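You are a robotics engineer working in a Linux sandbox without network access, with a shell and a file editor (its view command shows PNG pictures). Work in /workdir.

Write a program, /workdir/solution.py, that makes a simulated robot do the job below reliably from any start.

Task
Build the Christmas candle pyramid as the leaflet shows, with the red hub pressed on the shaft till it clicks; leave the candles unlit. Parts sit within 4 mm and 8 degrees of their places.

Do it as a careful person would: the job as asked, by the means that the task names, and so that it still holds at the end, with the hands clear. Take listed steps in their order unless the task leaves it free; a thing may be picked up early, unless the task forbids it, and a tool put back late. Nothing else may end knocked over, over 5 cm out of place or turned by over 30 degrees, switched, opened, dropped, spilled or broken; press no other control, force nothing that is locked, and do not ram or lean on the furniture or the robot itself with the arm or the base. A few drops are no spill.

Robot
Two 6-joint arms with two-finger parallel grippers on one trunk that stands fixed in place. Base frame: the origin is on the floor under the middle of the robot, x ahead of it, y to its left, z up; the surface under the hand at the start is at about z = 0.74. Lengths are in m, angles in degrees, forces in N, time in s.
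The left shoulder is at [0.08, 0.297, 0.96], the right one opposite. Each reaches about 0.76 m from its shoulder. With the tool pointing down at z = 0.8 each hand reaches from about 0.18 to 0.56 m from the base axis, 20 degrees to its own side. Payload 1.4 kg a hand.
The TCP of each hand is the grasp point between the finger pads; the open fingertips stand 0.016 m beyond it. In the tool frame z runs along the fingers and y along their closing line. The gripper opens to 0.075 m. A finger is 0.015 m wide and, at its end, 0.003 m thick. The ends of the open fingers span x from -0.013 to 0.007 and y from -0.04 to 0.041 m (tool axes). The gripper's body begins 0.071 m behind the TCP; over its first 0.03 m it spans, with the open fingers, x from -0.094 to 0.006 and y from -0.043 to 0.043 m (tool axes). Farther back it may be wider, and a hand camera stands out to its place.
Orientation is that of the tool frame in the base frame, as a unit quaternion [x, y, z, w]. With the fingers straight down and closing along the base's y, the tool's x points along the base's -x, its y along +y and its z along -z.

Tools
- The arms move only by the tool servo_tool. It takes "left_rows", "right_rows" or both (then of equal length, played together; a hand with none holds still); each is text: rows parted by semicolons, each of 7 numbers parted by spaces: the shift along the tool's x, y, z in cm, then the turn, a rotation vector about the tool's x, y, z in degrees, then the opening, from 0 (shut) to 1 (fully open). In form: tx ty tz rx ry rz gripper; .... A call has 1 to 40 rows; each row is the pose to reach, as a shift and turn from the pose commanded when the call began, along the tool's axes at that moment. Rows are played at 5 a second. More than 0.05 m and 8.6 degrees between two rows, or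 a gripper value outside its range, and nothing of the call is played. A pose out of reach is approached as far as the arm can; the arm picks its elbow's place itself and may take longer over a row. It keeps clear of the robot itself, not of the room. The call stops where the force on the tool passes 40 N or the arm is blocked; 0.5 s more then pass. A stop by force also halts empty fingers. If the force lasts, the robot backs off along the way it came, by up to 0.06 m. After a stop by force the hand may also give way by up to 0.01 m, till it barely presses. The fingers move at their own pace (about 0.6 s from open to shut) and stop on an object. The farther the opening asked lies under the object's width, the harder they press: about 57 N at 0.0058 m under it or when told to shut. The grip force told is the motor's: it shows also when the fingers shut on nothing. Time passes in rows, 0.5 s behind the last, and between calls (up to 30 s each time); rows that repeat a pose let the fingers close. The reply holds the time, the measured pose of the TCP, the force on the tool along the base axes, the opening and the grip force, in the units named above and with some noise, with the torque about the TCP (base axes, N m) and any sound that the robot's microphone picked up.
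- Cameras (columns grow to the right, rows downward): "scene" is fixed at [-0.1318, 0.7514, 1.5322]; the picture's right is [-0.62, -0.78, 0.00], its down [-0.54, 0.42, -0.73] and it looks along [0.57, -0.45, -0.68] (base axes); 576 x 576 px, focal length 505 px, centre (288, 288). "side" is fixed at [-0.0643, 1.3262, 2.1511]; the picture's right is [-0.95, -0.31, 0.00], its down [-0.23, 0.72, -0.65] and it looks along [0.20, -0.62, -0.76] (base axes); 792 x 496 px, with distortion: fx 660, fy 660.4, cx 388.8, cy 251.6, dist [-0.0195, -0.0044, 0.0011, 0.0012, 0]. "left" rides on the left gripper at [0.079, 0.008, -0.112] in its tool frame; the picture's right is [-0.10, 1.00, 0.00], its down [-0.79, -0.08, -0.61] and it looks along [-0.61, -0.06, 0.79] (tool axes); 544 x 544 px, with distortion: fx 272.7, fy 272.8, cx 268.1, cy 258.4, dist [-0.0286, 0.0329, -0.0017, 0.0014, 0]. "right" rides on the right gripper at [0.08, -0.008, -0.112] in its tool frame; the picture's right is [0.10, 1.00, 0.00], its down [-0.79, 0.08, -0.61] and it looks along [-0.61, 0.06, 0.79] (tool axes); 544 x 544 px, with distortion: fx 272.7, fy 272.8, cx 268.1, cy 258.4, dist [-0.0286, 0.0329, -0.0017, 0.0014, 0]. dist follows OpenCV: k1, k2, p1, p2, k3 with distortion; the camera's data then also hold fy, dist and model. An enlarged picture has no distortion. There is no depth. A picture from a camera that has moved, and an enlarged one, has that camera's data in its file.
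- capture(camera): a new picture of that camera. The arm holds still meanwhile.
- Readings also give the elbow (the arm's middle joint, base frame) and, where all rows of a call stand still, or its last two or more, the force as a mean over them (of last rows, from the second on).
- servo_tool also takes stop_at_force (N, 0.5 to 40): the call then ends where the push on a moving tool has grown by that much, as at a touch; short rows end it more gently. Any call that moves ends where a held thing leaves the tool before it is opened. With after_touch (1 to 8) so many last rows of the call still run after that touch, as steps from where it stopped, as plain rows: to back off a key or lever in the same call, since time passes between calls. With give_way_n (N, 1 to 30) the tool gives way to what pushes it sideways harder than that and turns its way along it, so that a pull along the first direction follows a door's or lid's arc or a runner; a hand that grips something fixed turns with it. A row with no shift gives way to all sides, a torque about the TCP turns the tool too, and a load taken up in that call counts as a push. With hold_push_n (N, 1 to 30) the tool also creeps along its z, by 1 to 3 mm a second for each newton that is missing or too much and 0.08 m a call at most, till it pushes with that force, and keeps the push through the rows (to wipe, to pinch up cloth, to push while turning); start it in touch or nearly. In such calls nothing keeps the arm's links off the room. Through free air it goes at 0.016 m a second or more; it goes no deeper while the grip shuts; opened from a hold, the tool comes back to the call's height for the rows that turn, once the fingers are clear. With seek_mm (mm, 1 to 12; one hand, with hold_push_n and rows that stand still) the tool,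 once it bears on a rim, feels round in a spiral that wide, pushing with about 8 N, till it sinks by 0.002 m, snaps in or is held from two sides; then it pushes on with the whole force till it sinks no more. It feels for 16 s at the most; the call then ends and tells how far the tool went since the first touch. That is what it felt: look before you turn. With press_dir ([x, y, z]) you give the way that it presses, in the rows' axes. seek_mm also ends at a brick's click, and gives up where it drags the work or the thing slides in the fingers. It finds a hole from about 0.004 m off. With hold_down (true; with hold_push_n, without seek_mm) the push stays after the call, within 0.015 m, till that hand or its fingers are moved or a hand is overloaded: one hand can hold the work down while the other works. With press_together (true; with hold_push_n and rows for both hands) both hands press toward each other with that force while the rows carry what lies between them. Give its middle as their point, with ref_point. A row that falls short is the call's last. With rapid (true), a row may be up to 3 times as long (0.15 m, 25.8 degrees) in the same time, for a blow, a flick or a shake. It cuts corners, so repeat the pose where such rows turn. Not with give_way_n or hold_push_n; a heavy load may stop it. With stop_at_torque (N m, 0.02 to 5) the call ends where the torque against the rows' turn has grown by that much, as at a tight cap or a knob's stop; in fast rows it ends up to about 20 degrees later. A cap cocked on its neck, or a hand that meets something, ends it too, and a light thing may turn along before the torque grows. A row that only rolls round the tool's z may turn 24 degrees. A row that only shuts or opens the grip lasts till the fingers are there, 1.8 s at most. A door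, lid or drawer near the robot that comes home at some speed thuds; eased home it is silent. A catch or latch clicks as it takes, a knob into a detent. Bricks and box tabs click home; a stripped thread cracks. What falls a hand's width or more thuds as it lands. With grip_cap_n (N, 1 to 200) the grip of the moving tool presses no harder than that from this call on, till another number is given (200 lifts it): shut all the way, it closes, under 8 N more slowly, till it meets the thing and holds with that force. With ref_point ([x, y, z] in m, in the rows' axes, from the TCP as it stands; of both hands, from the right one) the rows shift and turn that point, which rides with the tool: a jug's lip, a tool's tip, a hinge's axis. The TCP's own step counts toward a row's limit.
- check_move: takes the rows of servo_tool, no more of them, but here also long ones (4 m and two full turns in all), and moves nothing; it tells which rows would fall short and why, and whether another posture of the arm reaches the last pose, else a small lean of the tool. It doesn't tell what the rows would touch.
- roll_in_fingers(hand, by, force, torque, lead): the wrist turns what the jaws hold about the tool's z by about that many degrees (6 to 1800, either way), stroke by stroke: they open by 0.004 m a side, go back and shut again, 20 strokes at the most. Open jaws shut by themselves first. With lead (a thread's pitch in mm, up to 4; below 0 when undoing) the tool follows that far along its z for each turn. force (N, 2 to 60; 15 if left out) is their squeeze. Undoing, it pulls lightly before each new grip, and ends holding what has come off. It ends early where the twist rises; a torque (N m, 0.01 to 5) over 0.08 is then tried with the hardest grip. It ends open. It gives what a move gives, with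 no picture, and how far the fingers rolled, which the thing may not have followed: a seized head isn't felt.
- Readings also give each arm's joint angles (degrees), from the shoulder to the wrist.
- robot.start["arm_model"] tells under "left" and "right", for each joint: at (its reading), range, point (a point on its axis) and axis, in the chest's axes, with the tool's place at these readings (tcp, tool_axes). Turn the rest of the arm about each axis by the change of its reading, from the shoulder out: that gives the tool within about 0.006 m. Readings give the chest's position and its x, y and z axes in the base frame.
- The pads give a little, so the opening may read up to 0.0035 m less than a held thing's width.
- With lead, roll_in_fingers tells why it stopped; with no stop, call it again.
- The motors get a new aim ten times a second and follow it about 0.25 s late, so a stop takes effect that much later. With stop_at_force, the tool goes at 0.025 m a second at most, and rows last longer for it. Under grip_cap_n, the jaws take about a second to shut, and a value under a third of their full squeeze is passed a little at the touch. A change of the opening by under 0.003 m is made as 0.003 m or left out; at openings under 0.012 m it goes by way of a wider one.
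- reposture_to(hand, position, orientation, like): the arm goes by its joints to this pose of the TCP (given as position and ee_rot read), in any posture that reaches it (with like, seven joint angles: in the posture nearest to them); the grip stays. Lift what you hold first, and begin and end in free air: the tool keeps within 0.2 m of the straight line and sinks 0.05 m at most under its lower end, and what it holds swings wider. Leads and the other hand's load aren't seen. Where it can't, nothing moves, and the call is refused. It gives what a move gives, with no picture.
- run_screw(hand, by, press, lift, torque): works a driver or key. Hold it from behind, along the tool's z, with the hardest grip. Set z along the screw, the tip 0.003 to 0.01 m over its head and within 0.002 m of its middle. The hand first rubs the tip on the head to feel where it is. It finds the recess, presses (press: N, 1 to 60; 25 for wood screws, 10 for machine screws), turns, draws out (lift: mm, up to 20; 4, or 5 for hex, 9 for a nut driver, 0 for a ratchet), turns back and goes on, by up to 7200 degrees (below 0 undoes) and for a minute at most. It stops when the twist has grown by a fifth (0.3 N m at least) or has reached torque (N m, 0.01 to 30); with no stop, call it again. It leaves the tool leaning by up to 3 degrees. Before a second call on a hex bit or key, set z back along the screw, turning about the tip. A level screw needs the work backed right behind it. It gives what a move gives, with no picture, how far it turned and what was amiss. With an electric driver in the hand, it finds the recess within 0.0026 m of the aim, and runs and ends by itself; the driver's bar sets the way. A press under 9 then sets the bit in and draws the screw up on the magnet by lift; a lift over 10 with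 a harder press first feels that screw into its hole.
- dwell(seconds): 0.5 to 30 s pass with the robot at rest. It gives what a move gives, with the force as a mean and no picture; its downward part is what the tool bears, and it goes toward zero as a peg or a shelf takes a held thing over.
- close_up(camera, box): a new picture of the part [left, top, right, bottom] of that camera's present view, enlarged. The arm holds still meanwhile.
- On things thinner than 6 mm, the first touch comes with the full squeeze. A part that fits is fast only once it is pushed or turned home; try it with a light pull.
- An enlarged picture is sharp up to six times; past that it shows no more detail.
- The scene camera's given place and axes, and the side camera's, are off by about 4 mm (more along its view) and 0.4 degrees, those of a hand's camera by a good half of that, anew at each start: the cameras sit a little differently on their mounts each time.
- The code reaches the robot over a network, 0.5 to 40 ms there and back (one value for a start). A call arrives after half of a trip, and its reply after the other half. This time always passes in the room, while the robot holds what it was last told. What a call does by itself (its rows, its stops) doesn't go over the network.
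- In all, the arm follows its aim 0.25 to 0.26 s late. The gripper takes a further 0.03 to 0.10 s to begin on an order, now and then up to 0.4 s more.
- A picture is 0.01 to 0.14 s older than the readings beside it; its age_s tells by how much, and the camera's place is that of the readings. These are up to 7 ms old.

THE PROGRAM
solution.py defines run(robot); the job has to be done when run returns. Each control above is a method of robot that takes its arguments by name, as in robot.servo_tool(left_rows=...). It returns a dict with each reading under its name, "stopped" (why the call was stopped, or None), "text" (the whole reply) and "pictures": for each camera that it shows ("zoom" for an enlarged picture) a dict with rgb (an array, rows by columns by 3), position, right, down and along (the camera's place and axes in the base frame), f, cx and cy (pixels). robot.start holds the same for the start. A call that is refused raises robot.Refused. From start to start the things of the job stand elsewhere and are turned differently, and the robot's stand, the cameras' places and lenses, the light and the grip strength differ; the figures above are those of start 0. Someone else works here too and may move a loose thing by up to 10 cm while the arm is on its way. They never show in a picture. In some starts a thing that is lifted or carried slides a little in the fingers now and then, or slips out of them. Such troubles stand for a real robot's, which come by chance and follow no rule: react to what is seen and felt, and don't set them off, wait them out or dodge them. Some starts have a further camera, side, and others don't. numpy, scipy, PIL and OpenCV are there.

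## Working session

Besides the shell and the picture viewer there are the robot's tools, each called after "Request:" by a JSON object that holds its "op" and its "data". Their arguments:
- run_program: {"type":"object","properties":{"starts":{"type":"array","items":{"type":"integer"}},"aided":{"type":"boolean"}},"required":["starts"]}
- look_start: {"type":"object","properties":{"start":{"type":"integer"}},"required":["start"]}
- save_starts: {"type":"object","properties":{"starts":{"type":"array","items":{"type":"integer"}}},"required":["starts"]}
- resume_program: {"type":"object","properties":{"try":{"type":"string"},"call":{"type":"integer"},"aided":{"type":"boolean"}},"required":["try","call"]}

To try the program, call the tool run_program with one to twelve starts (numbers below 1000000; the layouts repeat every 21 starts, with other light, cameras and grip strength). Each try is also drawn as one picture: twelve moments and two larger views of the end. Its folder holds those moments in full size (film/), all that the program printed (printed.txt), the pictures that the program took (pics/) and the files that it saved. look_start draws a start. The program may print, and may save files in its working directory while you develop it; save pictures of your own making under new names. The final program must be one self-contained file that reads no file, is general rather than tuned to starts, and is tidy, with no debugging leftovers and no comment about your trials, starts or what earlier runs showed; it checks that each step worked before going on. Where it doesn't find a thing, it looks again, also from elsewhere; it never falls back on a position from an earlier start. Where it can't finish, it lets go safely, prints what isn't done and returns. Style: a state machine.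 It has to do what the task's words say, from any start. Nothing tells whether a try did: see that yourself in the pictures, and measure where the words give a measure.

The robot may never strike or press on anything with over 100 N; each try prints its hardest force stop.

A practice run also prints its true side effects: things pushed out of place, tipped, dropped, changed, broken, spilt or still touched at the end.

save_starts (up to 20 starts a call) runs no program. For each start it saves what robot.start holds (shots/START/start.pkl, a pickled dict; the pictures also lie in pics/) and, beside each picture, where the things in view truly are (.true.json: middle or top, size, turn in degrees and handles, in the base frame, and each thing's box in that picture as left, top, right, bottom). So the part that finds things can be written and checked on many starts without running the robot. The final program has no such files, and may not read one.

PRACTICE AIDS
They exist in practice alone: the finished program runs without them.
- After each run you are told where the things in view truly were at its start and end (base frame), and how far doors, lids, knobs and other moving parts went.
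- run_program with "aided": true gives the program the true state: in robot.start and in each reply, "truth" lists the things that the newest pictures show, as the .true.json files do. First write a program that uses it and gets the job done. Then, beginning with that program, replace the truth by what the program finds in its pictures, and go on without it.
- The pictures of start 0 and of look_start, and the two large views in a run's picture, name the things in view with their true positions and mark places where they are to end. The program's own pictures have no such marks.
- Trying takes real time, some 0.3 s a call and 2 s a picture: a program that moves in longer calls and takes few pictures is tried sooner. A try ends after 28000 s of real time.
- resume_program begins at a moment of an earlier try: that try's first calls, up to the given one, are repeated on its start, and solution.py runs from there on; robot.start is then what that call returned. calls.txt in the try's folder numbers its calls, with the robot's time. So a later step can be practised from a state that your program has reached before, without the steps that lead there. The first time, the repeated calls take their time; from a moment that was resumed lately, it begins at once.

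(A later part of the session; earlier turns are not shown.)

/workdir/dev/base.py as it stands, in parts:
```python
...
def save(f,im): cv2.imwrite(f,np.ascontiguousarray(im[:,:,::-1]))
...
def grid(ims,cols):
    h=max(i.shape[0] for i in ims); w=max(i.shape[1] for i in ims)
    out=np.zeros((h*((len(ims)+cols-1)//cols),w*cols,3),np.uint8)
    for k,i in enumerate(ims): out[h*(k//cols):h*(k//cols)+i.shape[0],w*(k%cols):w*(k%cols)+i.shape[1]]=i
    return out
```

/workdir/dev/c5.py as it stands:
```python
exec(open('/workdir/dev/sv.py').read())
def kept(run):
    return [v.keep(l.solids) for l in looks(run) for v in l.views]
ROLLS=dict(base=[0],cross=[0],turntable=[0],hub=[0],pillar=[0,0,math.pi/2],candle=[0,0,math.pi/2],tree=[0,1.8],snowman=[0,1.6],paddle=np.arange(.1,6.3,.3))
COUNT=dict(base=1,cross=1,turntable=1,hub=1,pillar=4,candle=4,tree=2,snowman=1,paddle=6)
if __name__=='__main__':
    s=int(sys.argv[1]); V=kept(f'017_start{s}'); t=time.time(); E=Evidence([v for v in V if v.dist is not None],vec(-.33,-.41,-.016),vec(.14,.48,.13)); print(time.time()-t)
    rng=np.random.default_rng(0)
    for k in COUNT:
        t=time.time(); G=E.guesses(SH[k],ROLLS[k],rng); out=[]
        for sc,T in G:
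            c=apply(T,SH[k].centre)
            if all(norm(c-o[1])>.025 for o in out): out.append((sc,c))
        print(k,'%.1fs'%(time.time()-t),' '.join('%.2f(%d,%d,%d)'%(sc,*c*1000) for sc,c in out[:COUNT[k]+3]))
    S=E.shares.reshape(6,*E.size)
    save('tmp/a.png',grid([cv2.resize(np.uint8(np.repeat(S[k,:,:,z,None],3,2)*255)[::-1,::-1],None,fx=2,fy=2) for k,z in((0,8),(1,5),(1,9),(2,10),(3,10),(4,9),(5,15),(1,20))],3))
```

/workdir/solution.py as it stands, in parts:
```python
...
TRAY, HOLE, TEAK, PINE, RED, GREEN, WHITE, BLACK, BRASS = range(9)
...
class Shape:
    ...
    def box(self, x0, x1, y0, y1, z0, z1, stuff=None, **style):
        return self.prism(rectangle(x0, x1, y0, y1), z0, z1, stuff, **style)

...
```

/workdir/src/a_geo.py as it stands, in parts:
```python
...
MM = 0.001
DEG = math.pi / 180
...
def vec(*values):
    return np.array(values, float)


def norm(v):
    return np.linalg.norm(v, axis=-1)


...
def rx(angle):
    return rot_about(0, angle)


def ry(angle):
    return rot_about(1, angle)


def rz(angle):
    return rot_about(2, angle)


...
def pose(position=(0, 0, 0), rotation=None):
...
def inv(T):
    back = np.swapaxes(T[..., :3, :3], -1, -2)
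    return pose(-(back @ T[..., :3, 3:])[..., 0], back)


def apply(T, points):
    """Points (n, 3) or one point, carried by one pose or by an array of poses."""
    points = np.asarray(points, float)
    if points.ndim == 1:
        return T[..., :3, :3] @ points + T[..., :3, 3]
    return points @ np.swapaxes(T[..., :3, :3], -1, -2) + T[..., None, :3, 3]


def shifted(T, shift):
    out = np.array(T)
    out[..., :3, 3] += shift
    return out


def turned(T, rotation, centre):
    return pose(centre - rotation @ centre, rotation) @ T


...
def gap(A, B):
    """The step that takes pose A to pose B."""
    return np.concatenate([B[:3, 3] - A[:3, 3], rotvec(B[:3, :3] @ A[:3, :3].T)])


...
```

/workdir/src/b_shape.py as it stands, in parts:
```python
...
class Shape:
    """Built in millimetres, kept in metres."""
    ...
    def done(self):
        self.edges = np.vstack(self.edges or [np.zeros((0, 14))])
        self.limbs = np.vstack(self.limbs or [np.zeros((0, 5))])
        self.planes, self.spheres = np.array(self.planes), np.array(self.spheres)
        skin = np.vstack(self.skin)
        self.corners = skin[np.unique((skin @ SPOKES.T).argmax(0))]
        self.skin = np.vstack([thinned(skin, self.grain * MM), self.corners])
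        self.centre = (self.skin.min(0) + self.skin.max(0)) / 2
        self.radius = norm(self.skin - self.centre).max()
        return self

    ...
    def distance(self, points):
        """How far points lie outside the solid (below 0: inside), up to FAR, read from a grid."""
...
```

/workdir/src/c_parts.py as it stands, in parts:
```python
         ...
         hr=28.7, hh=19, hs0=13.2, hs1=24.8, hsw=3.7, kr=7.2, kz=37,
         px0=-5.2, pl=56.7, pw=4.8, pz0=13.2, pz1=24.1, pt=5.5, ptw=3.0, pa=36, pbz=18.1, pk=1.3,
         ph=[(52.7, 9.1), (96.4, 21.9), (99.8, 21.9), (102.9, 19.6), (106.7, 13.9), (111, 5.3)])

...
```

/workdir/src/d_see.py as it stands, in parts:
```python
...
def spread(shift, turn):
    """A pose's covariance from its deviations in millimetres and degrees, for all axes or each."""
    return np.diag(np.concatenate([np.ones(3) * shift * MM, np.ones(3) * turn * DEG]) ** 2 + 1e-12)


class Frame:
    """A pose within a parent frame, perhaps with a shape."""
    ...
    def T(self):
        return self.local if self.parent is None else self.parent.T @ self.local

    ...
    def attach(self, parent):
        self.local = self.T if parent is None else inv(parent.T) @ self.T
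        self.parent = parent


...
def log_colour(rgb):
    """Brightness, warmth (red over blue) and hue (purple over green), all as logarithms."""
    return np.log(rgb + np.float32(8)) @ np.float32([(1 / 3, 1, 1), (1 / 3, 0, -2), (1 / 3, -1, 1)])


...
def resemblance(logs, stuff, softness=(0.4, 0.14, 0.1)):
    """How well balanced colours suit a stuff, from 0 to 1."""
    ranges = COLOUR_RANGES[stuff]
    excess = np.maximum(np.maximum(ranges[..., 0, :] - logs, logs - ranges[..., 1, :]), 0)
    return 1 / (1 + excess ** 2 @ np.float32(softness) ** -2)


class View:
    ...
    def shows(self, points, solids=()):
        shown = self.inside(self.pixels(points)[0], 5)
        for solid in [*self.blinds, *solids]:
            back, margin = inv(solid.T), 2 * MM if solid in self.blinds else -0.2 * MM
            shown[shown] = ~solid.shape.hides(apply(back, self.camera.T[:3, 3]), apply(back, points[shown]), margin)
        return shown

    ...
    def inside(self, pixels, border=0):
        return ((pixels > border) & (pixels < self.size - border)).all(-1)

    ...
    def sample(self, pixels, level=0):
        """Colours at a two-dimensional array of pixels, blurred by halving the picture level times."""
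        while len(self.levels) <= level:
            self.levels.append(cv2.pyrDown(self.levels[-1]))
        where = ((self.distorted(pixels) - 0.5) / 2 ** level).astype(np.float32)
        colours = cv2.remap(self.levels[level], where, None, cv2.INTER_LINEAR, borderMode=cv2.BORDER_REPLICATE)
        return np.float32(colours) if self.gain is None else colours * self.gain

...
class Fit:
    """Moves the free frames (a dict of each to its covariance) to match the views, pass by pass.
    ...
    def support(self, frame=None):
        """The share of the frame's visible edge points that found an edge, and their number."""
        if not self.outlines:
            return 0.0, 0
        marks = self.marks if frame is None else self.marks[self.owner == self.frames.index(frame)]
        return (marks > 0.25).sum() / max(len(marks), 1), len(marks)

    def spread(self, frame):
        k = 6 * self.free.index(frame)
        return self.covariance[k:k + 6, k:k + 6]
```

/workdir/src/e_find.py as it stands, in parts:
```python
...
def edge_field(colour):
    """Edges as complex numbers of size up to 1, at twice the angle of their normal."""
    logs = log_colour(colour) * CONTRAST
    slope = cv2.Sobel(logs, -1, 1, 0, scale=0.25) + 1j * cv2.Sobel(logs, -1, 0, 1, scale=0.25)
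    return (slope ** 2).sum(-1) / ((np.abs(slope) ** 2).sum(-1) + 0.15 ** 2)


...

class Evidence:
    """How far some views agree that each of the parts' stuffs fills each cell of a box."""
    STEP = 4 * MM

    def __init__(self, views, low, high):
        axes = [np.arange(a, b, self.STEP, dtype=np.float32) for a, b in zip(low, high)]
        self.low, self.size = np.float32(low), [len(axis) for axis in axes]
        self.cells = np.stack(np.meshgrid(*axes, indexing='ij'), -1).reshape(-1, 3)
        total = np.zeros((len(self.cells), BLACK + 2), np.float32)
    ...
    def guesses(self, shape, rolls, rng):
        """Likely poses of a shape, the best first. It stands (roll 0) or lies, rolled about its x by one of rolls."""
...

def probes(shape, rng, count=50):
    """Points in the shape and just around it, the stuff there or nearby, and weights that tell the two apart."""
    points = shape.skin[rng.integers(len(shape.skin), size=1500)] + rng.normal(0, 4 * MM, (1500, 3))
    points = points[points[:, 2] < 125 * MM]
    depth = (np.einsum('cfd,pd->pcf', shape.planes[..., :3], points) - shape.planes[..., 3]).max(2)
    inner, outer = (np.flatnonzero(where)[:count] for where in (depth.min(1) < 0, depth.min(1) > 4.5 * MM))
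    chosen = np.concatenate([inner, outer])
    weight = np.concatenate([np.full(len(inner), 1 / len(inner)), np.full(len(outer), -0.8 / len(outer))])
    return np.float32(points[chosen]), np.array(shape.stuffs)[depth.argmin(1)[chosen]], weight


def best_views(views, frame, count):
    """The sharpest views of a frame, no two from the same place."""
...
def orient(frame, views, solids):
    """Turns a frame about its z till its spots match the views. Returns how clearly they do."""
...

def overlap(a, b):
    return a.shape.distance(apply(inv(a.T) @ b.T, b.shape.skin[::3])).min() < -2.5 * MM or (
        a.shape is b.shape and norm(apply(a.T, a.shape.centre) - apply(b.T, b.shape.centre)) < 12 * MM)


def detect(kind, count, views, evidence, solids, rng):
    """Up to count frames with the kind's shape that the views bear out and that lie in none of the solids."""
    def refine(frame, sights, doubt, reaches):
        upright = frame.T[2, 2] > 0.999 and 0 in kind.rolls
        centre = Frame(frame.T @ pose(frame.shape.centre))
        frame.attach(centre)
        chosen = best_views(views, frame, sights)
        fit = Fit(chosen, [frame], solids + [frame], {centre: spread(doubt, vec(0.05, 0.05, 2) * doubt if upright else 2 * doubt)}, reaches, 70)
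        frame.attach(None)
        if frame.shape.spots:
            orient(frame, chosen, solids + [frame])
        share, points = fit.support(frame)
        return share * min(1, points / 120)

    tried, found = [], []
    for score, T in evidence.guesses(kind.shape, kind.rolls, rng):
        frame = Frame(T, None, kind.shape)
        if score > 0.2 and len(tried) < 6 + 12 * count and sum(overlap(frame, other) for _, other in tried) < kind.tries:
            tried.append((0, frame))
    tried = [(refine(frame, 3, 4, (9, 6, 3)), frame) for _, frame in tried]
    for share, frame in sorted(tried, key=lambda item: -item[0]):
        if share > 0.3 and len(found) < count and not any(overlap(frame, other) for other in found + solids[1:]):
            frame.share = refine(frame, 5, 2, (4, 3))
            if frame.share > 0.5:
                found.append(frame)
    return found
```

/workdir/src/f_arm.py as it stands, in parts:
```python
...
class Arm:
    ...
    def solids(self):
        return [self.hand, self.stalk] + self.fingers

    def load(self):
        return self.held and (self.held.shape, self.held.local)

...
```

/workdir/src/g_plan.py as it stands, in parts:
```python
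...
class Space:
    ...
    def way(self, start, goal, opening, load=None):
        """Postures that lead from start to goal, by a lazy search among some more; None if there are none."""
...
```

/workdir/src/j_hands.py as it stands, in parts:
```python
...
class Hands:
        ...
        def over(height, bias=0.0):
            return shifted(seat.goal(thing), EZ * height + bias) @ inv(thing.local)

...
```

View /workdir/tmp/a.png

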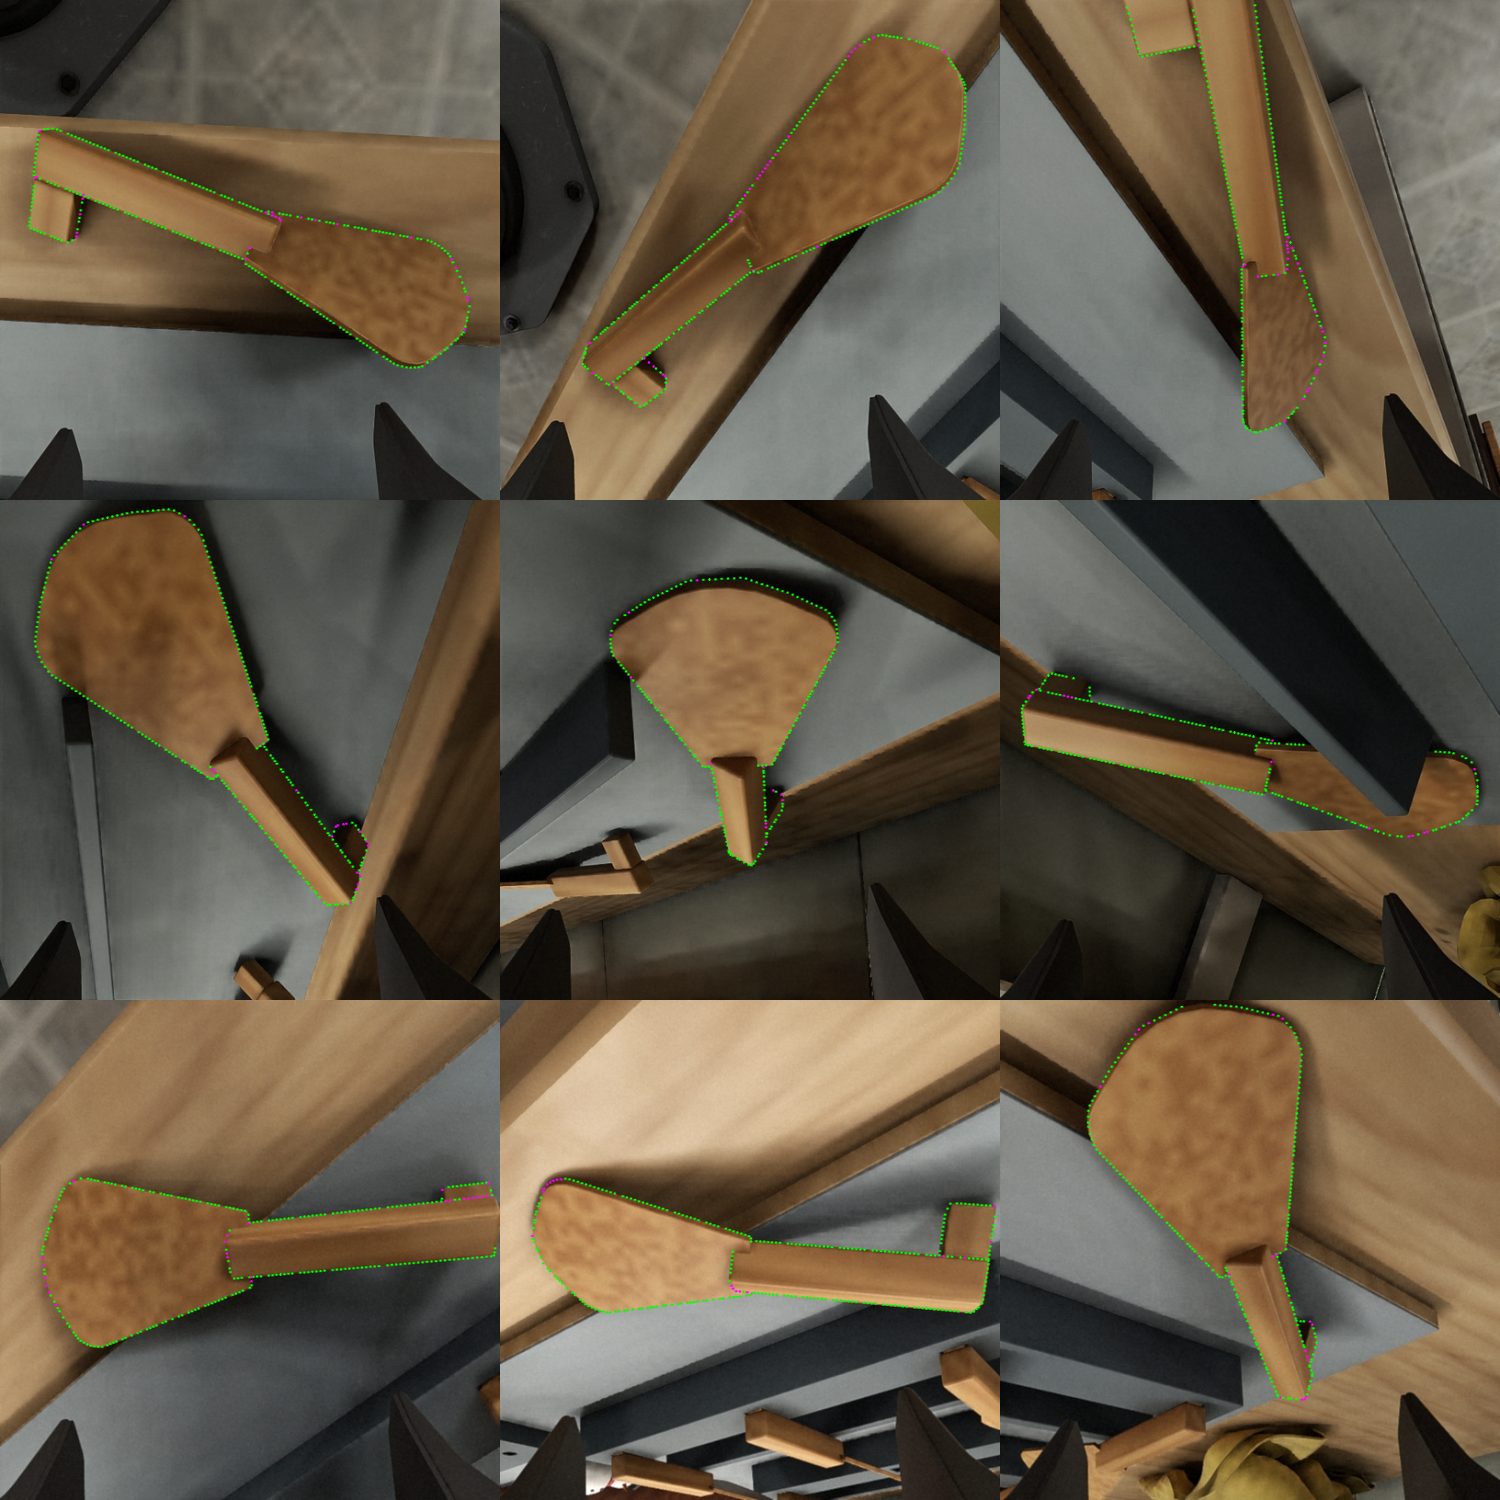

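```bash
cd /workdir; export OMP_NUM_THREADS=1 OPENBLAS_NUM_THREADS=1; python3 - <<'E'
s=open('src/c_parts.py').read()
s=s.replace("px0=-5.2, pl=56.7, pw=4.8, pz0=13.2, pz1=24.1, pt=5.5, ptw=3.0, pa=36, pbz=18.1, pk=1.3,","px0=-5.1, pl=56.7, pw=5, pz0=13, pz1=23.7, pt=5.1, ptw=3.1, pa=30.5, pbz=18.3, pk=1.0,")
s=s.replace("ph=[(52.7, 9.1), (96.4, 21.9), (99.8, 21.9), (102.9, 19.6), (106.7, 13.9), (111, 5.3)])","ph=[(52.3, 9), (96, 21.8), (99.5, 21.4), (102.4, 19.4), (106.8, 12.8), (110.7, 4.7)])")
open('src/c_parts.py','w').write(s)
E
(python3 dev/c6.py 0 1 7 10 11 > tmp/o1.txt &  python3 dev/c6.py 13 15 16 19 20 > tmp/o2.txt; wait); cat tmp/o1.txt tmp/o2.txt
```

```text
0 14s base 0.87y-90 | cros 0.85y89 | turn 0.91y0 | hub 0.87(-112,-336,1 y84) | pill 0.75[!3mm t0/0] 0.65[!4mm t0/0] 0.68 0.60[!3mm t0/0] | cand 0.92 0.72 0.70 0.81 | tree 0.70 0.65 | snow  MISSING | padd 0.94 0.91 0.89 0.88[!1mm t3/0] 0.78 MISSING
1 13s base 0.91y-179 | cros 0.90y89 | turn 0.95y119 | hub 0.88(-75,-343,0 y-37) | pill 0.81 0.78 0.72 0.64 | cand 0.74 0.77 0.76 0.69 | tree 0.61 0.52 | snow 0.71y-179 | padd 0.90 0.91 0.79 0.63[!9mm t82/93] MISSING
7 14s base 0.86y-90 | cros 0.89y90 | turn 0.94y-119 | hub 0.86(-100,-345,0 y86) | pill 0.89 0.88 0.75 0.72 | cand 0.90 0.76 0.82 0.79 | tree 0.77 0.68[!3mm t0/0] | snow 0.72y-94 | padd 0.89 0.89[!3mm t30/30] 0.78[!8mm t179/0] MISSING
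10 14s base 0.92y0 | cros 0.68y89 | turn 0.87[!5mm t0/0]y-120 | hub 0.83(-143,-335,1 y-24) | pill 0.63[!3mm t0/0] 0.66[!4mm t0/0] 0.62[!4mm t0/0] 0.59[!4mm t0/0] | cand 0.63 0.58 0.67 0.60 | tree 0.91 0.65 | snow 0.68y-177 | padd 0.73[!8mm t178/0] 0.52[!24mm t4/0] MISSING
11 14s base 0.90y89 | cros 0.87y-90 | turn 0.94y119 | hub 0.88(-121,-341,1 y178) | pill 0.85 0.83 0.82[!3mm t0/0] 0.79[!3mm t0/0] | cand 0.85 0.82 0.74 0.72 | tree 0.84 0.69 | snow 0.78y-179 | padd 0.94 0.89 0.87 0.79[!7mm t165/14] MISSING
13 16s base 0.92y89 | cros 0.93y89 | turn 0.96y0 | hub 0.92(-148,-346,0 y-13) | pill 0.86 0.87 0.84 0.81 | cand 0.88 0.87 0.87 0.77 | tree 0.68 0.66[!3mm t0/0] | snow 0.75y179 | padd 0.83[!3mm t82/82] 0.82[!2mm t3/0] MISSING
15 14s base 0.92y-90 | cros 0.81y0 | turn 0.89y119 | hub 0.90(-75,-343,0 y30) | pill 0.76 0.75 0.70 MISSING | cand 0.78 0.72 0.74 0.73 | tree 0.68 0.57 | snow 0.61y176 | padd 0.89 0.89 0.87[!8mm t177/0] 0.81 0.82 MISSING
16 14s base 0.89y-90 | cros 0.89y-89 | turn 0.92y0 | hub 0.92(-115,-343,1 y-84) | pill 0.83 0.77 0.75 0.51[!14mm t0/0] | cand 0.94 0.86 0.73 0.69 | tree 0.83 0.83 | snow 0.60y-176 | padd 0.89 0.86[!1mm t36/32] 0.52[!9mm t94/0] MISSING
19 12s base 0.84y0 | cros 0.83y90 | turn 0.92y119 | hub 0.85(-79,-352,0 y-20) | pill 0.87 0.67 0.69 0.68 | cand 0.90 0.83 0.67 0.55 | tree 0.72 0.67 | snow  MISSING | padd 0.91 0.86 0.84[!1mm t36/32] 0.88 0.70[!7mm t146/32] MISSING
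20 14s base 0.89y89 | cros 0.68y89 | turn 0.73y135 | hub 0.71(-139,-347,1 y12) | pill 0.88 0.86 0.70 0.56 | cand 0.78 0.90 0.73 0.85 | tree 0.68 0.59 | snow 0.80y158 | padd 0.93 0.86[!7mm t178/0] 0.86 MISSING
```

```bash
cd /workdir; export OMP_NUM_THREADS=1 OPENBLAS_NUM_THREADS=1; cat > dev/c8.py <<'E'
exec(open('/workdir/dev/c5.py').read().split("if __name__")[0])
ledge=Frame(pose(),None,Shape().box(128,300,-450,450,55,105).done()); tray=Frame(pose(),None,SH['tray']); P=SH['paddle']
for s in map(int,sys.argv[1:]):
    V=kept(f'017_start{s}'); T=_things(s); K=kit(T); cr=[t for t in T if 'cross' in t['name']][0]
    E=Evidence([v for v in V if v.dist is not None],vec(-.33,-.41,-.016),vec(.14,.48,.13)); G=E.guesses(P,ROLLS['paddle'],np.random.default_rng(0)); gt=[]
    print('start',s,len([t for t in T if 'padd' in t['name']]))
    for t in T:
        if 'padd' not in t['name']: continue
        c=apply(inv(K),t['centre']); res=[]; t0=time.time()
        rack=t['tilt']==0 and abs(t['yaw']-cr['yaw'])<2
        if rack: H=[pose(),]
        else: H=[pose(rotation=rz(y)@rx(r)) for y in (np.arange(0,360,20)*DEG if t['tilt']>70 else ((t['yaw']-cr['yaw'])*DEG+f for f in(0,math.pi))) for r in np.array([-1,1])*t['tilt']*DEG]
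        for h in H:
            ce=Frame(shifted(h,c)); f=Frame(pose(-P.centre),ce,P); ch=best_views(V,f,5)
            res.append((Fit(ch,[f],[tray,ledge,f],{ce:spread(2,5)},(6,4,3),70).support(),f))
        sh,f=max(res,key=lambda r:r[0][0]); gt.append(f.T)
        near=[(k,sc) for k,(sc,g) in enumerate(G) if norm(apply(g,P.centre)-c)<.015 and g[:3,0]@f.T[:3,0]>.9]
        print('  ',np.round(c*1000),'rack' if rack else 'tilt %d'%t['tilt'],'share %.2f/%d'%sh,'tilt %.0f'%(math.acos(f.T[2,2])/DEG),'err %.1f'%(norm(apply(f.T,P.centre)-c)*1000),'guess',[(k,round(float(sc),2)) for k,sc in near[:2]],'%.2fs'%((time.time()-t0)/len(H)))
    pickle.dump(gt,open(f'tmp/gt{s}.pkl','wb'))
E
(python3 dev/c8.py 0 1 7 10 11 > tmp/o1.txt &  python3 dev/c8.py 13 15 16 19 20 > tmp/o2.txt; wait); cat tmp/o1.txt tmp/o2.txt
```

```text
start 0 6
   [-166.  387.    0.] tilt 49 share 0.80/271 tilt 51 err 1.0 guess [] 0.04s
   [-87. 320.  22.] rack share 0.94/376 tilt 2 err 1.0 guess [] 0.05s
   [-66. 185.   7.] tilt 36 share 0.91/388 tilt 34 err 1.0 guess [(108, 0.49)] 0.04s
   [ 49. 170.  22.] rack share 0.79/298 tilt 3 err 0.5 guess [] 0.05s
   [ 49. 245.  22.] rack share 0.88/265 tilt 3 err 1.1 guess [] 0.04s
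   [ 49. 320.  22.] rack share 0.88/215 tilt 1 err 0.5 guess [] 0.04s
start 1 6
   [-204.  153.   10.] tilt 93 share 0.92/332 tilt 94 err 1.9 guess [(8, 0.57)] 0.04s
   [-87. 245.  22.] rack share 0.92/352 tilt 2 err 2.1 guess [] 0.04s
   [-87. 320.  22.] rack share 0.90/384 tilt 2 err 1.8 guess [] 0.04s
   [ 49. 170.  22.] rack share 0.88/288 tilt 3 err 1.1 guess [] 0.04s
   [ 49. 245.  22.] rack share 0.77/273 tilt 3 err 1.2 guess [] 0.04s
   [ 49. 320.  22.] rack share 0.91/209 tilt 2 err 1.5 guess [] 0.04s
start 7 6
   [-171.  165.   15.] tilt 30 share 0.90/404 tilt 31 err 3.0 guess [(61, 0.5)] 0.04s
   [-129.  333.   23.] tilt 12 share 0.91/381 tilt 13 err 1.2 guess [(4, 0.56), (25, 0.54)] 0.04s
   [-88. 245.  22.] rack share 0.95/388 tilt 2 err 2.4 guess [] 0.04s
   [ 47. 170.  22.] rack share 0.84/289 tilt 1 err 1.8 guess [] 0.04s
   [ 48. 245.  22.] rack share 0.86/273 tilt 2 err 0.9 guess [] 0.04s
   [ 47. 320.  22.] rack share 0.88/214 tilt 1 err 1.5 guess [] 0.04s
start 10 6
   [-232.  265.    3.] tilt 82 share 0.79/351 tilt 83 err 1.8 guess [] 0.04s
   [-87. 245.  22.] rack share 0.65/365 tilt 2 err 1.3 guess [] 0.04s
   [-87. 320.  22.] rack share 0.76/382 tilt 2 err 1.9 guess [] 0.04s
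   [-23. 144.  13.] tilt 9 share 0.73/368 tilt 9 err 0.9 guess [] 0.04s
   [ 85. 326.   7.] tilt 36 share 0.81/200 tilt 31 err 1.2 guess [] 0.04s
   [ 96. 173.   7.] tilt 36 share 0.64/297 tilt 40 err 1.1 guess [(11, 0.56), (13, 0.56)] 0.04s
start 11 6
   [-199.  234.    4.] tilt 19 share 0.90/426 tilt 20 err 1.1 guess [(56, 0.55), (83, 0.52)] 0.04s
   [-88. 320.  22.] rack share 0.94/378 tilt 2 err 1.0 guess [] 0.04s
   [-78. 227.  19.] tilt 14 share 0.89/419 tilt 15 err 0.8 guess [(69, 0.54), (90, 0.51)] 0.04s
   [ 48. 170.  22.] rack share 0.84/279 tilt 2 err 0.4 guess [] 0.04s
   [ 48. 320.  22.] rack share 0.85/219 tilt 1 err 0.8 guess [(89, 0.52)] 0.04s
   [ 73. 251.  15.] tilt 25 share 0.82/238 tilt 27 err 0.8 guess [(63, 0.55), (92, 0.51)] 0.04s
start 13 6
   [-227.  185.    3.] tilt 82 share 0.82/354 tilt 83 err 2.6 guess [] 0.04s
   [-150.  404.    7.] tilt 82 share 0.81/312 tilt 86 err 3.1 guess [] 0.04s
   [-89. 244.  22.] rack share 0.94/342 tilt 2 err 1.8 guess [] 0.04s
   [-28. 151.  12.] tilt 82 share 0.91/375 tilt 84 err 1.7 guess [(133, 0.48)] 0.04s
   [ 47. 320.  22.] rack share 0.82/231 tilt 3 err 1.8 guess [] 0.04s
   [ 79. 244.  13.] tilt 40 share 0.32/188 tilt 42 err 2.2 guess [(5, 0.62)] 0.04s
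start 15 6
   [-160.  354.   16.] tilt 20 share 0.82/319 tilt 20 err 0.8 guess [(33, 0.57), (45, 0.55)] 0.04s
   [-88. 170.  22.] rack share 0.92/346 tilt 1 err 0.7 guess [] 0.04s
   [-88. 245.  22.] rack share 0.94/382 tilt 2 err 1.3 guess [] 0.04s
   [ 48. 245.  22.] rack share 0.89/266 tilt 2 err 0.4 guess [] 0.04s
   [ 48. 320.  22.] rack share 0.91/211 tilt 2 err 0.9 guess [(94, 0.49)] 0.04s
   [ 69. 175.  18.] tilt 11 share 0.80/246 tilt 12 err 0.9 guess [] 0.04s
start 16 6
   [-222.  218.    2.] tilt 32 share 0.86/356 tilt 36 err 1.0 guess [(29, 0.54), (37, 0.53)] 0.04s
   [-102.  334.   22.] tilt 0 share 0.92/315 tilt 0 err 1.1 guess [(105, 0.47), (124, 0.45)] 0.04s
   [-87. 245.  22.] rack share 0.95/383 tilt 2 err 1.4 guess [] 0.04s
   [-22. 159.  18.] tilt 30 share 0.89/410 tilt 29 err 0.4 guess [(128, 0.45)] 0.04s
   [ 49. 245.  22.] rack share 0.85/268 tilt 2 err 0.1 guess [] 0.05s
   [ 49. 320.  22.] rack share 0.88/197 tilt 2 err 1.2 guess [] 0.04s
start 19 6
   [-219.   70.    2.] tilt 32 share 0.85/336 tilt 36 err 1.1 guess [(35, 0.51), (43, 0.51)] 0.04s
   [-135.  333.   23.] tilt 15 share 0.93/360 tilt 14 err 1.6 guess [] 0.04s
   [-88. 170.  22.] rack share 0.88/363 tilt 1 err 1.3 guess [] 0.04s
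   [-89. 245.  22.] rack share 0.91/374 tilt 2 err 1.9 guess [] 0.04s
   [ 49. 207.  22.] tilt 5 share 0.88/308 tilt 7 err 1.3 guess [(77, 0.49), (106, 0.47)] 0.04s
   [ 81. 341.   6.] tilt 32 share 0.79/175 tilt 34 err 0.9 guess [(32, 0.52), (44, 0.51)] 0.04s
start 20 6
   [-207.  290.    4.] tilt 20 share 0.88/290 tilt 18 err 1.6 guess [] 0.04s
   [-87. 170.  22.] rack share 0.92/349 tilt 1 err 1.1 guess [] 0.04s
   [-88. 245.  22.] rack share 0.95/408 tilt 2 err 1.4 guess [] 0.05s
   [-87. 320.  22.] rack share 0.93/365 tilt 2 err 1.1 guess [(69, 0.48)] 0.04s
   [ 49. 169.  22.] rack share 0.87/308 tilt 2 err 1.0 guess [] 0.04s
   [ 49. 319.  22.] rack share 0.86/213 tilt 1 err 1.8 guess [(48, 0.49), (49, 0.49)] 0.04s
```

```bash
cd /workdir; export OMP_NUM_THREADS=1 OPENBLAS_NUM_THREADS=1; python3 - <<'E'
s=open('src/e_find.py').read()
a=s.index("class Evidence:"); b=s.index("def probes(")
new='''class Volume:
    """Values on a grid that fills a box."""

    def __init__(self, low, high, step):
        axes = [np.arange(*span, dtype=np.float32) for span in zip(low, high, step)]
        self.low, self.step, self.size = np.float32(low), np.float32(step), [len(axis) for axis in axes]
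        self.cells = np.stack(np.meshgrid(*axes, indexing='ij'), -1).reshape(-1, 3)

    def index(self, points):
        index = ((points - self.low) / self.step + 0.5).astype(np.int32)
        return np.ravel_multi_index(np.moveaxis(index, -1, 0), self.size, mode='clip')

    def draw(self, chance, count, rng):
        chance = np.float64(chance) * (self.cells[:, 0] > TABLE_EDGE - 20 * MM) + 1e-12
        return rng.choice(len(chance), count, p=chance / chance.sum())


class Evidence:
    """How far some views agree on each stuff in each cell of a box, and on level edges of pine near its floor."""

    def __init__(self, views, low, high):
        self.box = Volume((*low, -16 * MM), (*high, 130 * MM), vec(4, 4, 4) * MM)
        self.floor = Volume((*low, -9 * MM), (*high, 48 * MM), vec(2, 2, 4) * MM)
        shares = np.zeros((len(self.box.cells), BLACK + 2), np.float32)
        edges = np.zeros((*self.floor.size, 2), np.complex64)
        for view in views:
            maps = self.maps(view)
            shares += self.lookup(view, maps, self.box.cells)[1]
            for k, level in enumerate(np.moveaxis(self.floor.cells.reshape(*self.floor.size, 3), 2, 0)):
                pixels, found = self.lookup(view, maps[..., [PINE, -1]], level)
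                edges[..., k, 0] += edge_field(view.sample(pixels)) * cv2.dilate(found[..., 0], np.ones((3, 3)))
                edges[..., k, 1] += found[..., 1]
        self.shares = (shares[:, :-1] / (shares[:, -1:] + 1)).T.copy()
        self.edges = (edges[..., 0] / (edges[..., 1] + 1)).ravel()

    @staticmethod
    def maps(view):
        """At half the picture's size: a map for each stuff, and one of where the hand isn't in the way."""
        pixels = np.stack(np.meshgrid(*(np.arange(1, n + 1, 2.0) for n in view.size)), -1)
        logs = log_colour(view.sample(pixels, 1))
        maps = [resemblance(logs, stuff, (0.2, 0.025, 0.03)) for stuff in range(BLACK + 1)]
        maps[PINE] *= np.clip((logs[..., 1] + 0.22 * (logs[..., 0] - 5)) / 0.7, 0, 1) ** 2
        coarse = pixels[2::4, 2::4]
        shown = view.shows(view.camera.T[:3, 3] + view.rays(coarse.reshape(-1, 2)) * 0.25).reshape(coarse.shape[:2])
        shown = cv2.resize(np.float32(shown), pixels.shape[1::-1])
        return np.stack(maps + [np.ones_like(shown)], -1) * shown[..., None]

    @staticmethod
    def lookup(view, maps, points):
        """The points' pixels and what the maps hold there, weighted by how near and how steep the view is."""
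        pixels, depth = view.pixels(points)
        column, row = np.moveaxis((np.clip(pixels, 0, view.size - 1) / 2).astype(int), -1, 0)
        rays = points - np.float32(view.camera.T[:3, 3])
        weight = rays[..., 2] ** 2 / (rays ** 2).sum(-1) ** 2 * (view.inside(pixels, 4) & (depth > 0.05))
        return pixels, maps[row, column] * weight[..., None]

    def guesses(self, shape, rolls, rng):
        """Likely poses of a shape, the best first. It stands (roll 0) or lies, rolled about its x by one of rolls.
        A turned shape is found by its colours, a flat one also by its edges."""
        points, stuff, weight = probes(shape, rng)
        flat = shape.stuffs[0] == PINE and not len(shape.limbs)

        def poses(rows):
            axes = rz(rows[:, 3]) @ ry(rows[:, 4]) @ rx(rows[:, 5])
            return pose(rows[:, :3] - axes @ shape.centre, axes)

        def rate(rows):
            T = np.float32(poses(rows))
            lowest = (T[:, 2, :3] @ shape.corners.T).min(1) + T[:, 2, 3]
            adrift = np.maximum(np.abs(lowest - 5 * MM) - 16 * MM, 0) + np.maximum(TABLE_EDGE - rows[:, 0], 0)
            score = self.shares[stuff, self.box.index(apply(T, points))] @ weight - adrift / (30 * MM)
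            if not flat:
                return score
            along = (T[:, 1, :3] + 1j * T[:, 0, :3]) @ np.float32(rims[:, 3:6].T)
            return 0.3 * score - 2 * (self.edges[self.floor.index(apply(T, np.float32(rims[:, :3])))] * along.conj() ** 2).real.mean(1)

        count = 200000 if flat else 16000
        rows = np.zeros((count, 6))
        rows[:, 3], rows[:, 5] = rng.uniform(0, 2 * math.pi, count), rng.choice(rolls, count)
        if flat:
            rims = shape.edges[(shape.edges[:, 0] > 50 * MM) | (rng.random(len(shape.edges)) < 0.4)]
            rims = rims[rng.choice(len(rims), 60, replace=False)]
            cells, anchors = self.floor.draw(np.abs(self.edges) ** 3, count, rng), rims[rng.integers(len(rims), size=count)]
            along = (rx(rows[:, 5]) @ anchors[:, 3:6, None])[..., 0]
            rows[:, 3] = -np.angle(self.edges[cells]) / 2 - np.arctan2(along[:, 1], along[:, 0]) + math.pi * rng.integers(2, size=count)
            rows[:, :3], rows[:, 4], anchors = self.floor.cells[cells], rng.normal(0, 0.15, count), anchors[:, :3]
        else:
            main = np.bincount(stuff).argmax()
            rows[:, :3] = self.box.cells[self.box.draw(self.shares[main] ** 4, count, rng)]
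            anchors = rng.choice(points[(weight > 0) & (stuff == main)], count)
        rows[:, :3] -= (poses(rows)[:, :3, :3] @ (anchors - shape.centre)[..., None])[..., 0]
        for width in (1, 0.8, 0.6, 0.4, 0.3, 0.2, 0.15):
            score = np.concatenate([rate(some) for some in np.array_split(rows, 1 + len(rows) // 4000)])
            order = np.argsort(-score)
            bins = np.round(rows[order] / (0.04, 0.04, 1, math.pi / 2, 9, math.pi / 2)) % (99, 99, 1, 4, 1, 4) @ (1, 100, 0, 1e4, 0, 1e5)
            best = order[np.sort(np.unique(bins, return_index=True)[1])[:int(100 + 250 * width) * (1 + flat)]]
            found, lying = list(zip(score[best], poses(rows[best]))), rows[best, 5:] != 0
            steps = rng.normal(0, width, (24, len(best), 6)) * (vec(3, 3, 3, 50, 70, 200) if flat else vec(6, 6, 6, 250, 150, 250)) / 1000
            steps[..., 4:] *= lying
            steps[0] = 0
            rows = (rows[best] + steps).reshape(-1, 6)
        return found


'''
open('src/e_find.py','w').write(s[:a]+new+s[b:])
E
cat > dev/c9.py <<'E'
exec(open('/workdir/dev/c5.py').read().split("if __name__")[0])
P=SH['paddle']
for s in map(int,sys.argv[1:]):
    V=kept(f'017_start{s}'); gt=pickle.load(open(f'tmp/gt{s}.pkl','rb')); t=time.time()
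    E=Evidence([v for v in V if v.dist is not None],vec(-.33,-.41),vec(.14,.48)); t1=time.time(); G=E.guesses(P,ROLLS['paddle'],np.random.default_rng(0)); o=[]
    for T in gt:
        c=apply(T,P.centre); near=[(k,sc,norm(gap(g,T)[3:])/DEG) for k,(sc,g) in enumerate(G) if norm(apply(g,P.centre)-c)<.015 and g[:3,0]@T[:3,0]>.9]
        o.append('(%d,%d) '%tuple(c[:2]*1000)+' '.join('#%d:%.2f/%d'%n for n in near[:1]+[n for n in near if n[2]<30][:1]))
    print(s,'%.1f %.1f'%(t1-t,time.time()-t1),' | '.join(o))
    if len(sys.argv)==2:
        S=np.abs(E.edges).reshape(E.floor.size); save('tmp/a.png',grid([np.uint8(np.repeat(S[:,:,z,None],3,2)*255)[::-1,::-1] for z in (1,3,5,7,9,11)],2))
E
(python3 dev/c9.py 0 1 7 10 11 > tmp/o1.txt 2>&1 &  python3 dev/c9.py 13 15 16 19 20 > tmp/o2.txt 2>&1; wait); cat tmp/o1.txt tmp/o2.txt
```

```text
0 6.0 1.8 (-166,388) #8:0.98/176 #12:0.91/5 | (-87,320) #2:1.04/175 #9:0.97/4 | (-66,185) #0:1.13/7 #0:1.13/7 | (48,170) #13:0.88/8 #13:0.88/8 | (48,245) #3:1.03/5 #3:1.03/5 | (49,320) #5:1.01/8 #5:1.01/8
1 6.3 1.8 (-204,152) #0:1.21/15 #0:1.21/15 | (-87,244) #25:0.77/178 #29:0.76/2 | (-87,319) #13:0.81/5 #13:0.81/5 | (47,170) #12:0.82/175 #28:0.76/6 | (47,245) #5:0.86/7 #5:0.86/7 | (47,319) #3:0.95/177 #6:0.86/6
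7 6.3 1.8 (-170,164) #2:1.05/9 #2:1.05/9 | (-128,333) #0:1.16/169 #1:1.10/6 | (-88,244) #15:0.79/173 #19:0.75/8 | (49,170) #22:0.73/175 #47:0.67/14 | (47,245) #9:0.88/1 #9:0.88/1 | (47,319) #7:0.89/170 #8:0.89/8
10 6.5 2.0 (-232,264) #42:1.09/5 #42:1.09/5 | (-87,244) #71:0.82/174 #82:0.77/5 | (-87,319) #47:0.99/2 #47:0.99/2 | (-22,144) #76:0.79/176 #85:0.75/1 | (84,326) #67:0.83/179 #83:0.76/5 | (96,173) #56:0.89/176 #70:0.82/12
11 6.4 1.8 (-198,234) #0:1.19/166 #1:1.14/19 | (-87,320) #8:0.94/175 #9:0.91/6 | (-77,227) #2:1.07/172 #4:1.01/9 | (48,170) #17:0.82/178 #19:0.81/3 | (48,320) #5:1.00/172 #7:0.94/4 | (73,250) #26:0.78/176 #38:0.75/4
13 5.9 1.6 (-226,187) #0:1.02/5 #0:1.02/5 | (-147,405) #3:0.94/2 #3:0.94/2 | (-87,245) #18:0.76/177 #30:0.74/7 | (-26,151) #5:0.85/4 #5:0.85/4 | (48,319) #2:0.94/0 #2:0.94/0 | (79,246) 
15 6.2 1.9 (-160,354) #11:0.82/167 #18:0.80/16 | (-87,170) #9:0.85/178 #15:0.81/14 | (-87,244) #5:0.89/167 #7:0.86/1 | (48,245) #1:0.97/174 #2:0.97/4 | (48,320) #0:1.08/178 #4:0.95/5 | (69,175) #3:0.96/172 #19:0.79/10
16 6.4 1.8 (-222,217) #2:1.00/172 #7:0.93/23 | (-102,334) #0:1.05/179 #1:1.05/3 | (-87,245) #42:0.72/175 #72:0.65/24 | (-22,158) #16:0.87/0 #16:0.87/0 | (48,245) #20:0.84/175 #44:0.72/7 | (48,320) #15:0.89/2 #15:0.89/2
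19 6.3 1.9 (-218,71) #0:1.05/176 #2:1.02/2 | (-135,333) #1:1.05/170 #10:0.87/15 | (-87,169) #14:0.84/177 #24:0.75/7 | (-88,244) #13:0.84/178 #29:0.73/9 | (50,207) #47:0.67/177 | (81,340) #7:0.88/12 #7:0.88/12
20 6.4 1.9 (-208,290) #4:0.93/175 #9:0.84/10 | (-87,169) #5:0.89/177 #6:0.88/2 | (-87,244) #10:0.83/8 #10:0.83/8 | (-87,319) #2:0.95/178 #3:0.93/3 | (48,169) #8:0.84/179 #15:0.75/10 | (47,319) #0:0.96/179 #1:0.95/1
```

```bash
cd /workdir; export OMP_NUM_THREADS=1 OPENBLAS_NUM_THREADS=1; python3 - <<'E'
s=open('src/e_find.py').read()
a=s.index("def detect(")
new='''def refine(frame, views, solids, doubt, reaches):
    """Fits a frame to views that were kept. Returns the share of its edges that they bear out, and their merit."""
    upright = frame.T[2, 2] > 0.9999
    centre = Frame(frame.T @ pose(frame.shape.centre))
    frame.attach(centre)
    free = {centre: spread(doubt, vec(0.05, 0.05, 2) * doubt if upright else 2 * doubt)}
    share, count = Fit(views, [frame], solids + [frame], free, reaches).support()
    frame.attach(None)
    if frame.shape.spots:
        orient(frame, views, solids + [frame])
    return share * min(1, count / 120), (share - 0.55) * math.sqrt(count) - 0.5 * (frame.T[2, 2] < -0.6)


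def twins(frame):
    """A flat part has nearly the same outline when it is turned over."""
    if not frame.shape.flat:
        return [frame]
    axis = np.median(frame.shape.skin, axis=0)
    return [frame, Frame(frame.T @ turned(pose(), rx(math.pi), axis), None, frame.shape)]


def detect(kind, count, views, evidence, solids, rng):
    """Up to count frames with the kind's shape that the views bear out and that lie in none of the solids."""
    tried, found = [], []
    for score, T in evidence.guesses(kind.shape, kind.rolls, rng):
        frame = Frame(T, None, kind.shape)
        if score > 0.15 and len(tried) < 10 + 12 * count and sum(overlap(frame, other) for other in tried) < 3 and not any(
                overlap(frame, other, 6 * MM) for other in solids[1:]):
            tried.append(frame)
    merits = [refine(frame, best_views(views, frame, 3), solids, 4, (9, 6, 3))[1] for frame in tried]
    for k in np.argsort(merits)[::-1]:
        if merits[k] > -2 and len(found) < count and not any(overlap(tried[k], other) for other in found + solids[1:]):
            chosen = best_views(views, tried[k], 5)
            (share, _), frame = max(((refine(frame, chosen, solids + found, 2, (5, 4, 3)), frame) for frame in twins(tried[k])),
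                                    key=lambda item: item[0][1])
            frame.share = share
            if share > 0.55:
                found.append(frame)
    return found
'''
s=s[:a]+new
s=s.replace('''def overlap(a, b):
    return a.shape.distance(apply(inv(a.T) @ b.T, b.shape.skin[::3])).min() < -2.5 * MM or (''','''def overlap(a, b, depth=2.5 * MM):
    return a.shape.distance(apply(inv(a.T) @ b.T, b.shape.skin[::3])).min() < -depth or (''')
s=s.replace("flat = shape.stuffs[0] == PINE and not len(shape.limbs)","flat = shape.flat")
open('src/e_find.py','w').write(s)
s=open('src/b_shape.py').read()
s=s.replace("        self.centre = (self.skin.min(0)","        self.flat = self.stuffs[0] == PINE and not len(self.limbs)\n        self.centre = (self.skin.min(0)")
open('src/b_shape.py','w').write(s)
s=open('dev/c6.py').read()
s=s.replace("vec(-.33,-.41,-.016),vec(.14,.48,.13)","vec(-.33,-.41),vec(.14,.48)")
open('dev/c6.py','w').write(s)
E
(python3 dev/c6.py 0 1 7 10 11 > tmp/o1.txt 2>&1 &  python3 dev/c6.py 13 15 16 19 20 > tmp/o2.txt 2>&1; wait); cat tmp/o1.txt tmp/o2.txt
```

```text
0 24s base 0.88y-90 | cros 0.82y-90 | turn 0.87y-119 | hub 0.90(-112,-336,1 y84) | pill 0.78[!3mm t0/0] 0.67[!4mm t0/0] 0.68 0.60[!4mm t0/0] | cand 0.76 0.90 0.71 0.73 | tree 0.69 0.63 | snow 0.68y-130 | padd 0.94 0.92 0.88[!1mm t3/0] 0.88 0.80 0.79
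1 25s base 0.91y-179 | cros 0.89y179 | turn 0.96y119 | hub 0.90(-75,-343,0 y-97) | pill 0.79 0.77 0.66[!3mm t0/0] MISSING | cand 0.75 0.69 0.73 0.70 | tree 0.63 MISSING | snow 0.73y-179 | padd 0.90 0.91 0.92 0.87[!1mm t3/0] 0.90 0.77[!1mm t3/0]
7 25s base  MISSING | cros 0.88y-89 | turn 0.95y0 | hub 0.90(-100,-345,0 y146) | pill 0.90 0.89 0.76 0.74 | cand 0.75 0.81 0.73 0.78 | tree 0.78 0.67[!3mm t0/0] | snow  MISSING | padd 0.93 0.88[!3mm t30/30] 0.89 0.87 0.85 0.88
10 24s base 0.93y0 | cros 0.66y89 | turn 0.89[!4mm t0/0]y-120 | hub 0.85(-143,-335,1 y-144) | pill 0.67[!3mm t0/0] 0.67[!4mm t0/0] 0.60[!5mm t0/0] 0.63[!4mm t0/0] | cand 0.64 0.56 0.60 0.59 | tree 0.91 0.63 | snow 0.72y-177 | padd 0.79 0.86[!1mm t30/36] 0.76[!1mm t4/0] 0.75 0.62 0.62[!1mm t40/36]
11 24s base 0.91y0 | cros 0.90y179 | turn 0.94y-120 | hub 0.91(-121,-341,1 y118) | pill 0.84 0.83[!3mm t0/0] 0.84 0.80[!3mm t0/0] | cand 0.77 0.70 0.87 0.75 | tree 0.85 0.66 | snow 0.79y179 | padd 0.94 0.90 0.90 0.86 0.85 0.82
13 24s base 0.92y179 | cros 0.92y0 | turn 0.96y-119 | hub 0.92(-148,-346,0 y44) | pill 0.82 0.87 0.86 0.84 | cand 0.88 0.88 0.72 0.87 | tree 0.68 0.67[!3mm t0/0] | snow 0.76y-179 | padd 0.95 0.88 0.83[!3mm t82/82] 0.82[!2mm t3/0] 0.81[!3mm t86/82] 0.79
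15 24s base 0.93y-90 | cros 0.82y-179 | turn 0.90y119 | hub 0.91(-75,-343,0 y-149) | pill 0.84 0.76 0.77 0.70 | cand 0.73 0.76 0.73 0.72 | tree 0.69 0.57 | snow 0.62y179 | padd 0.95 0.90 0.89 0.90 0.82 0.80
16 24s base 0.93y89 | cros 0.90y179 | turn 0.93y-120 | hub 0.93(-115,-343,1 y-84) | pill 0.84 0.79 0.73 0.76 | cand 0.92 0.82 0.74 0.68 | tree 0.83 0.83 | snow 0.61y-174 | padd 0.95 0.89 0.92 0.85[!1mm t36/32] 0.86 0.88[!2mm t4/0]
19 23s base 0.86y0 | cros 0.81y0 | turn 0.94y0 | hub 0.89(-79,-352,0 y38) | pill 0.83 0.74 0.68 0.69 | cand 0.93 0.83 0.64 0.64 | tree 0.69 0.65 | snow  MISSING | padd 0.91 0.91 0.85 0.85[!1mm t35/32] 0.88 0.79
20 24s base 0.91y89 | cros 0.65y179 | turn 0.61y-103 | hub 0.69(-139,-347,1 y72) | pill 0.89 0.87 0.67 MISSING | cand 0.91 0.88 0.76 0.86 | tree 0.70 0.57 | snow  MISSING | padd 0.94 0.95 0.87 0.92 0.87 0.85
```

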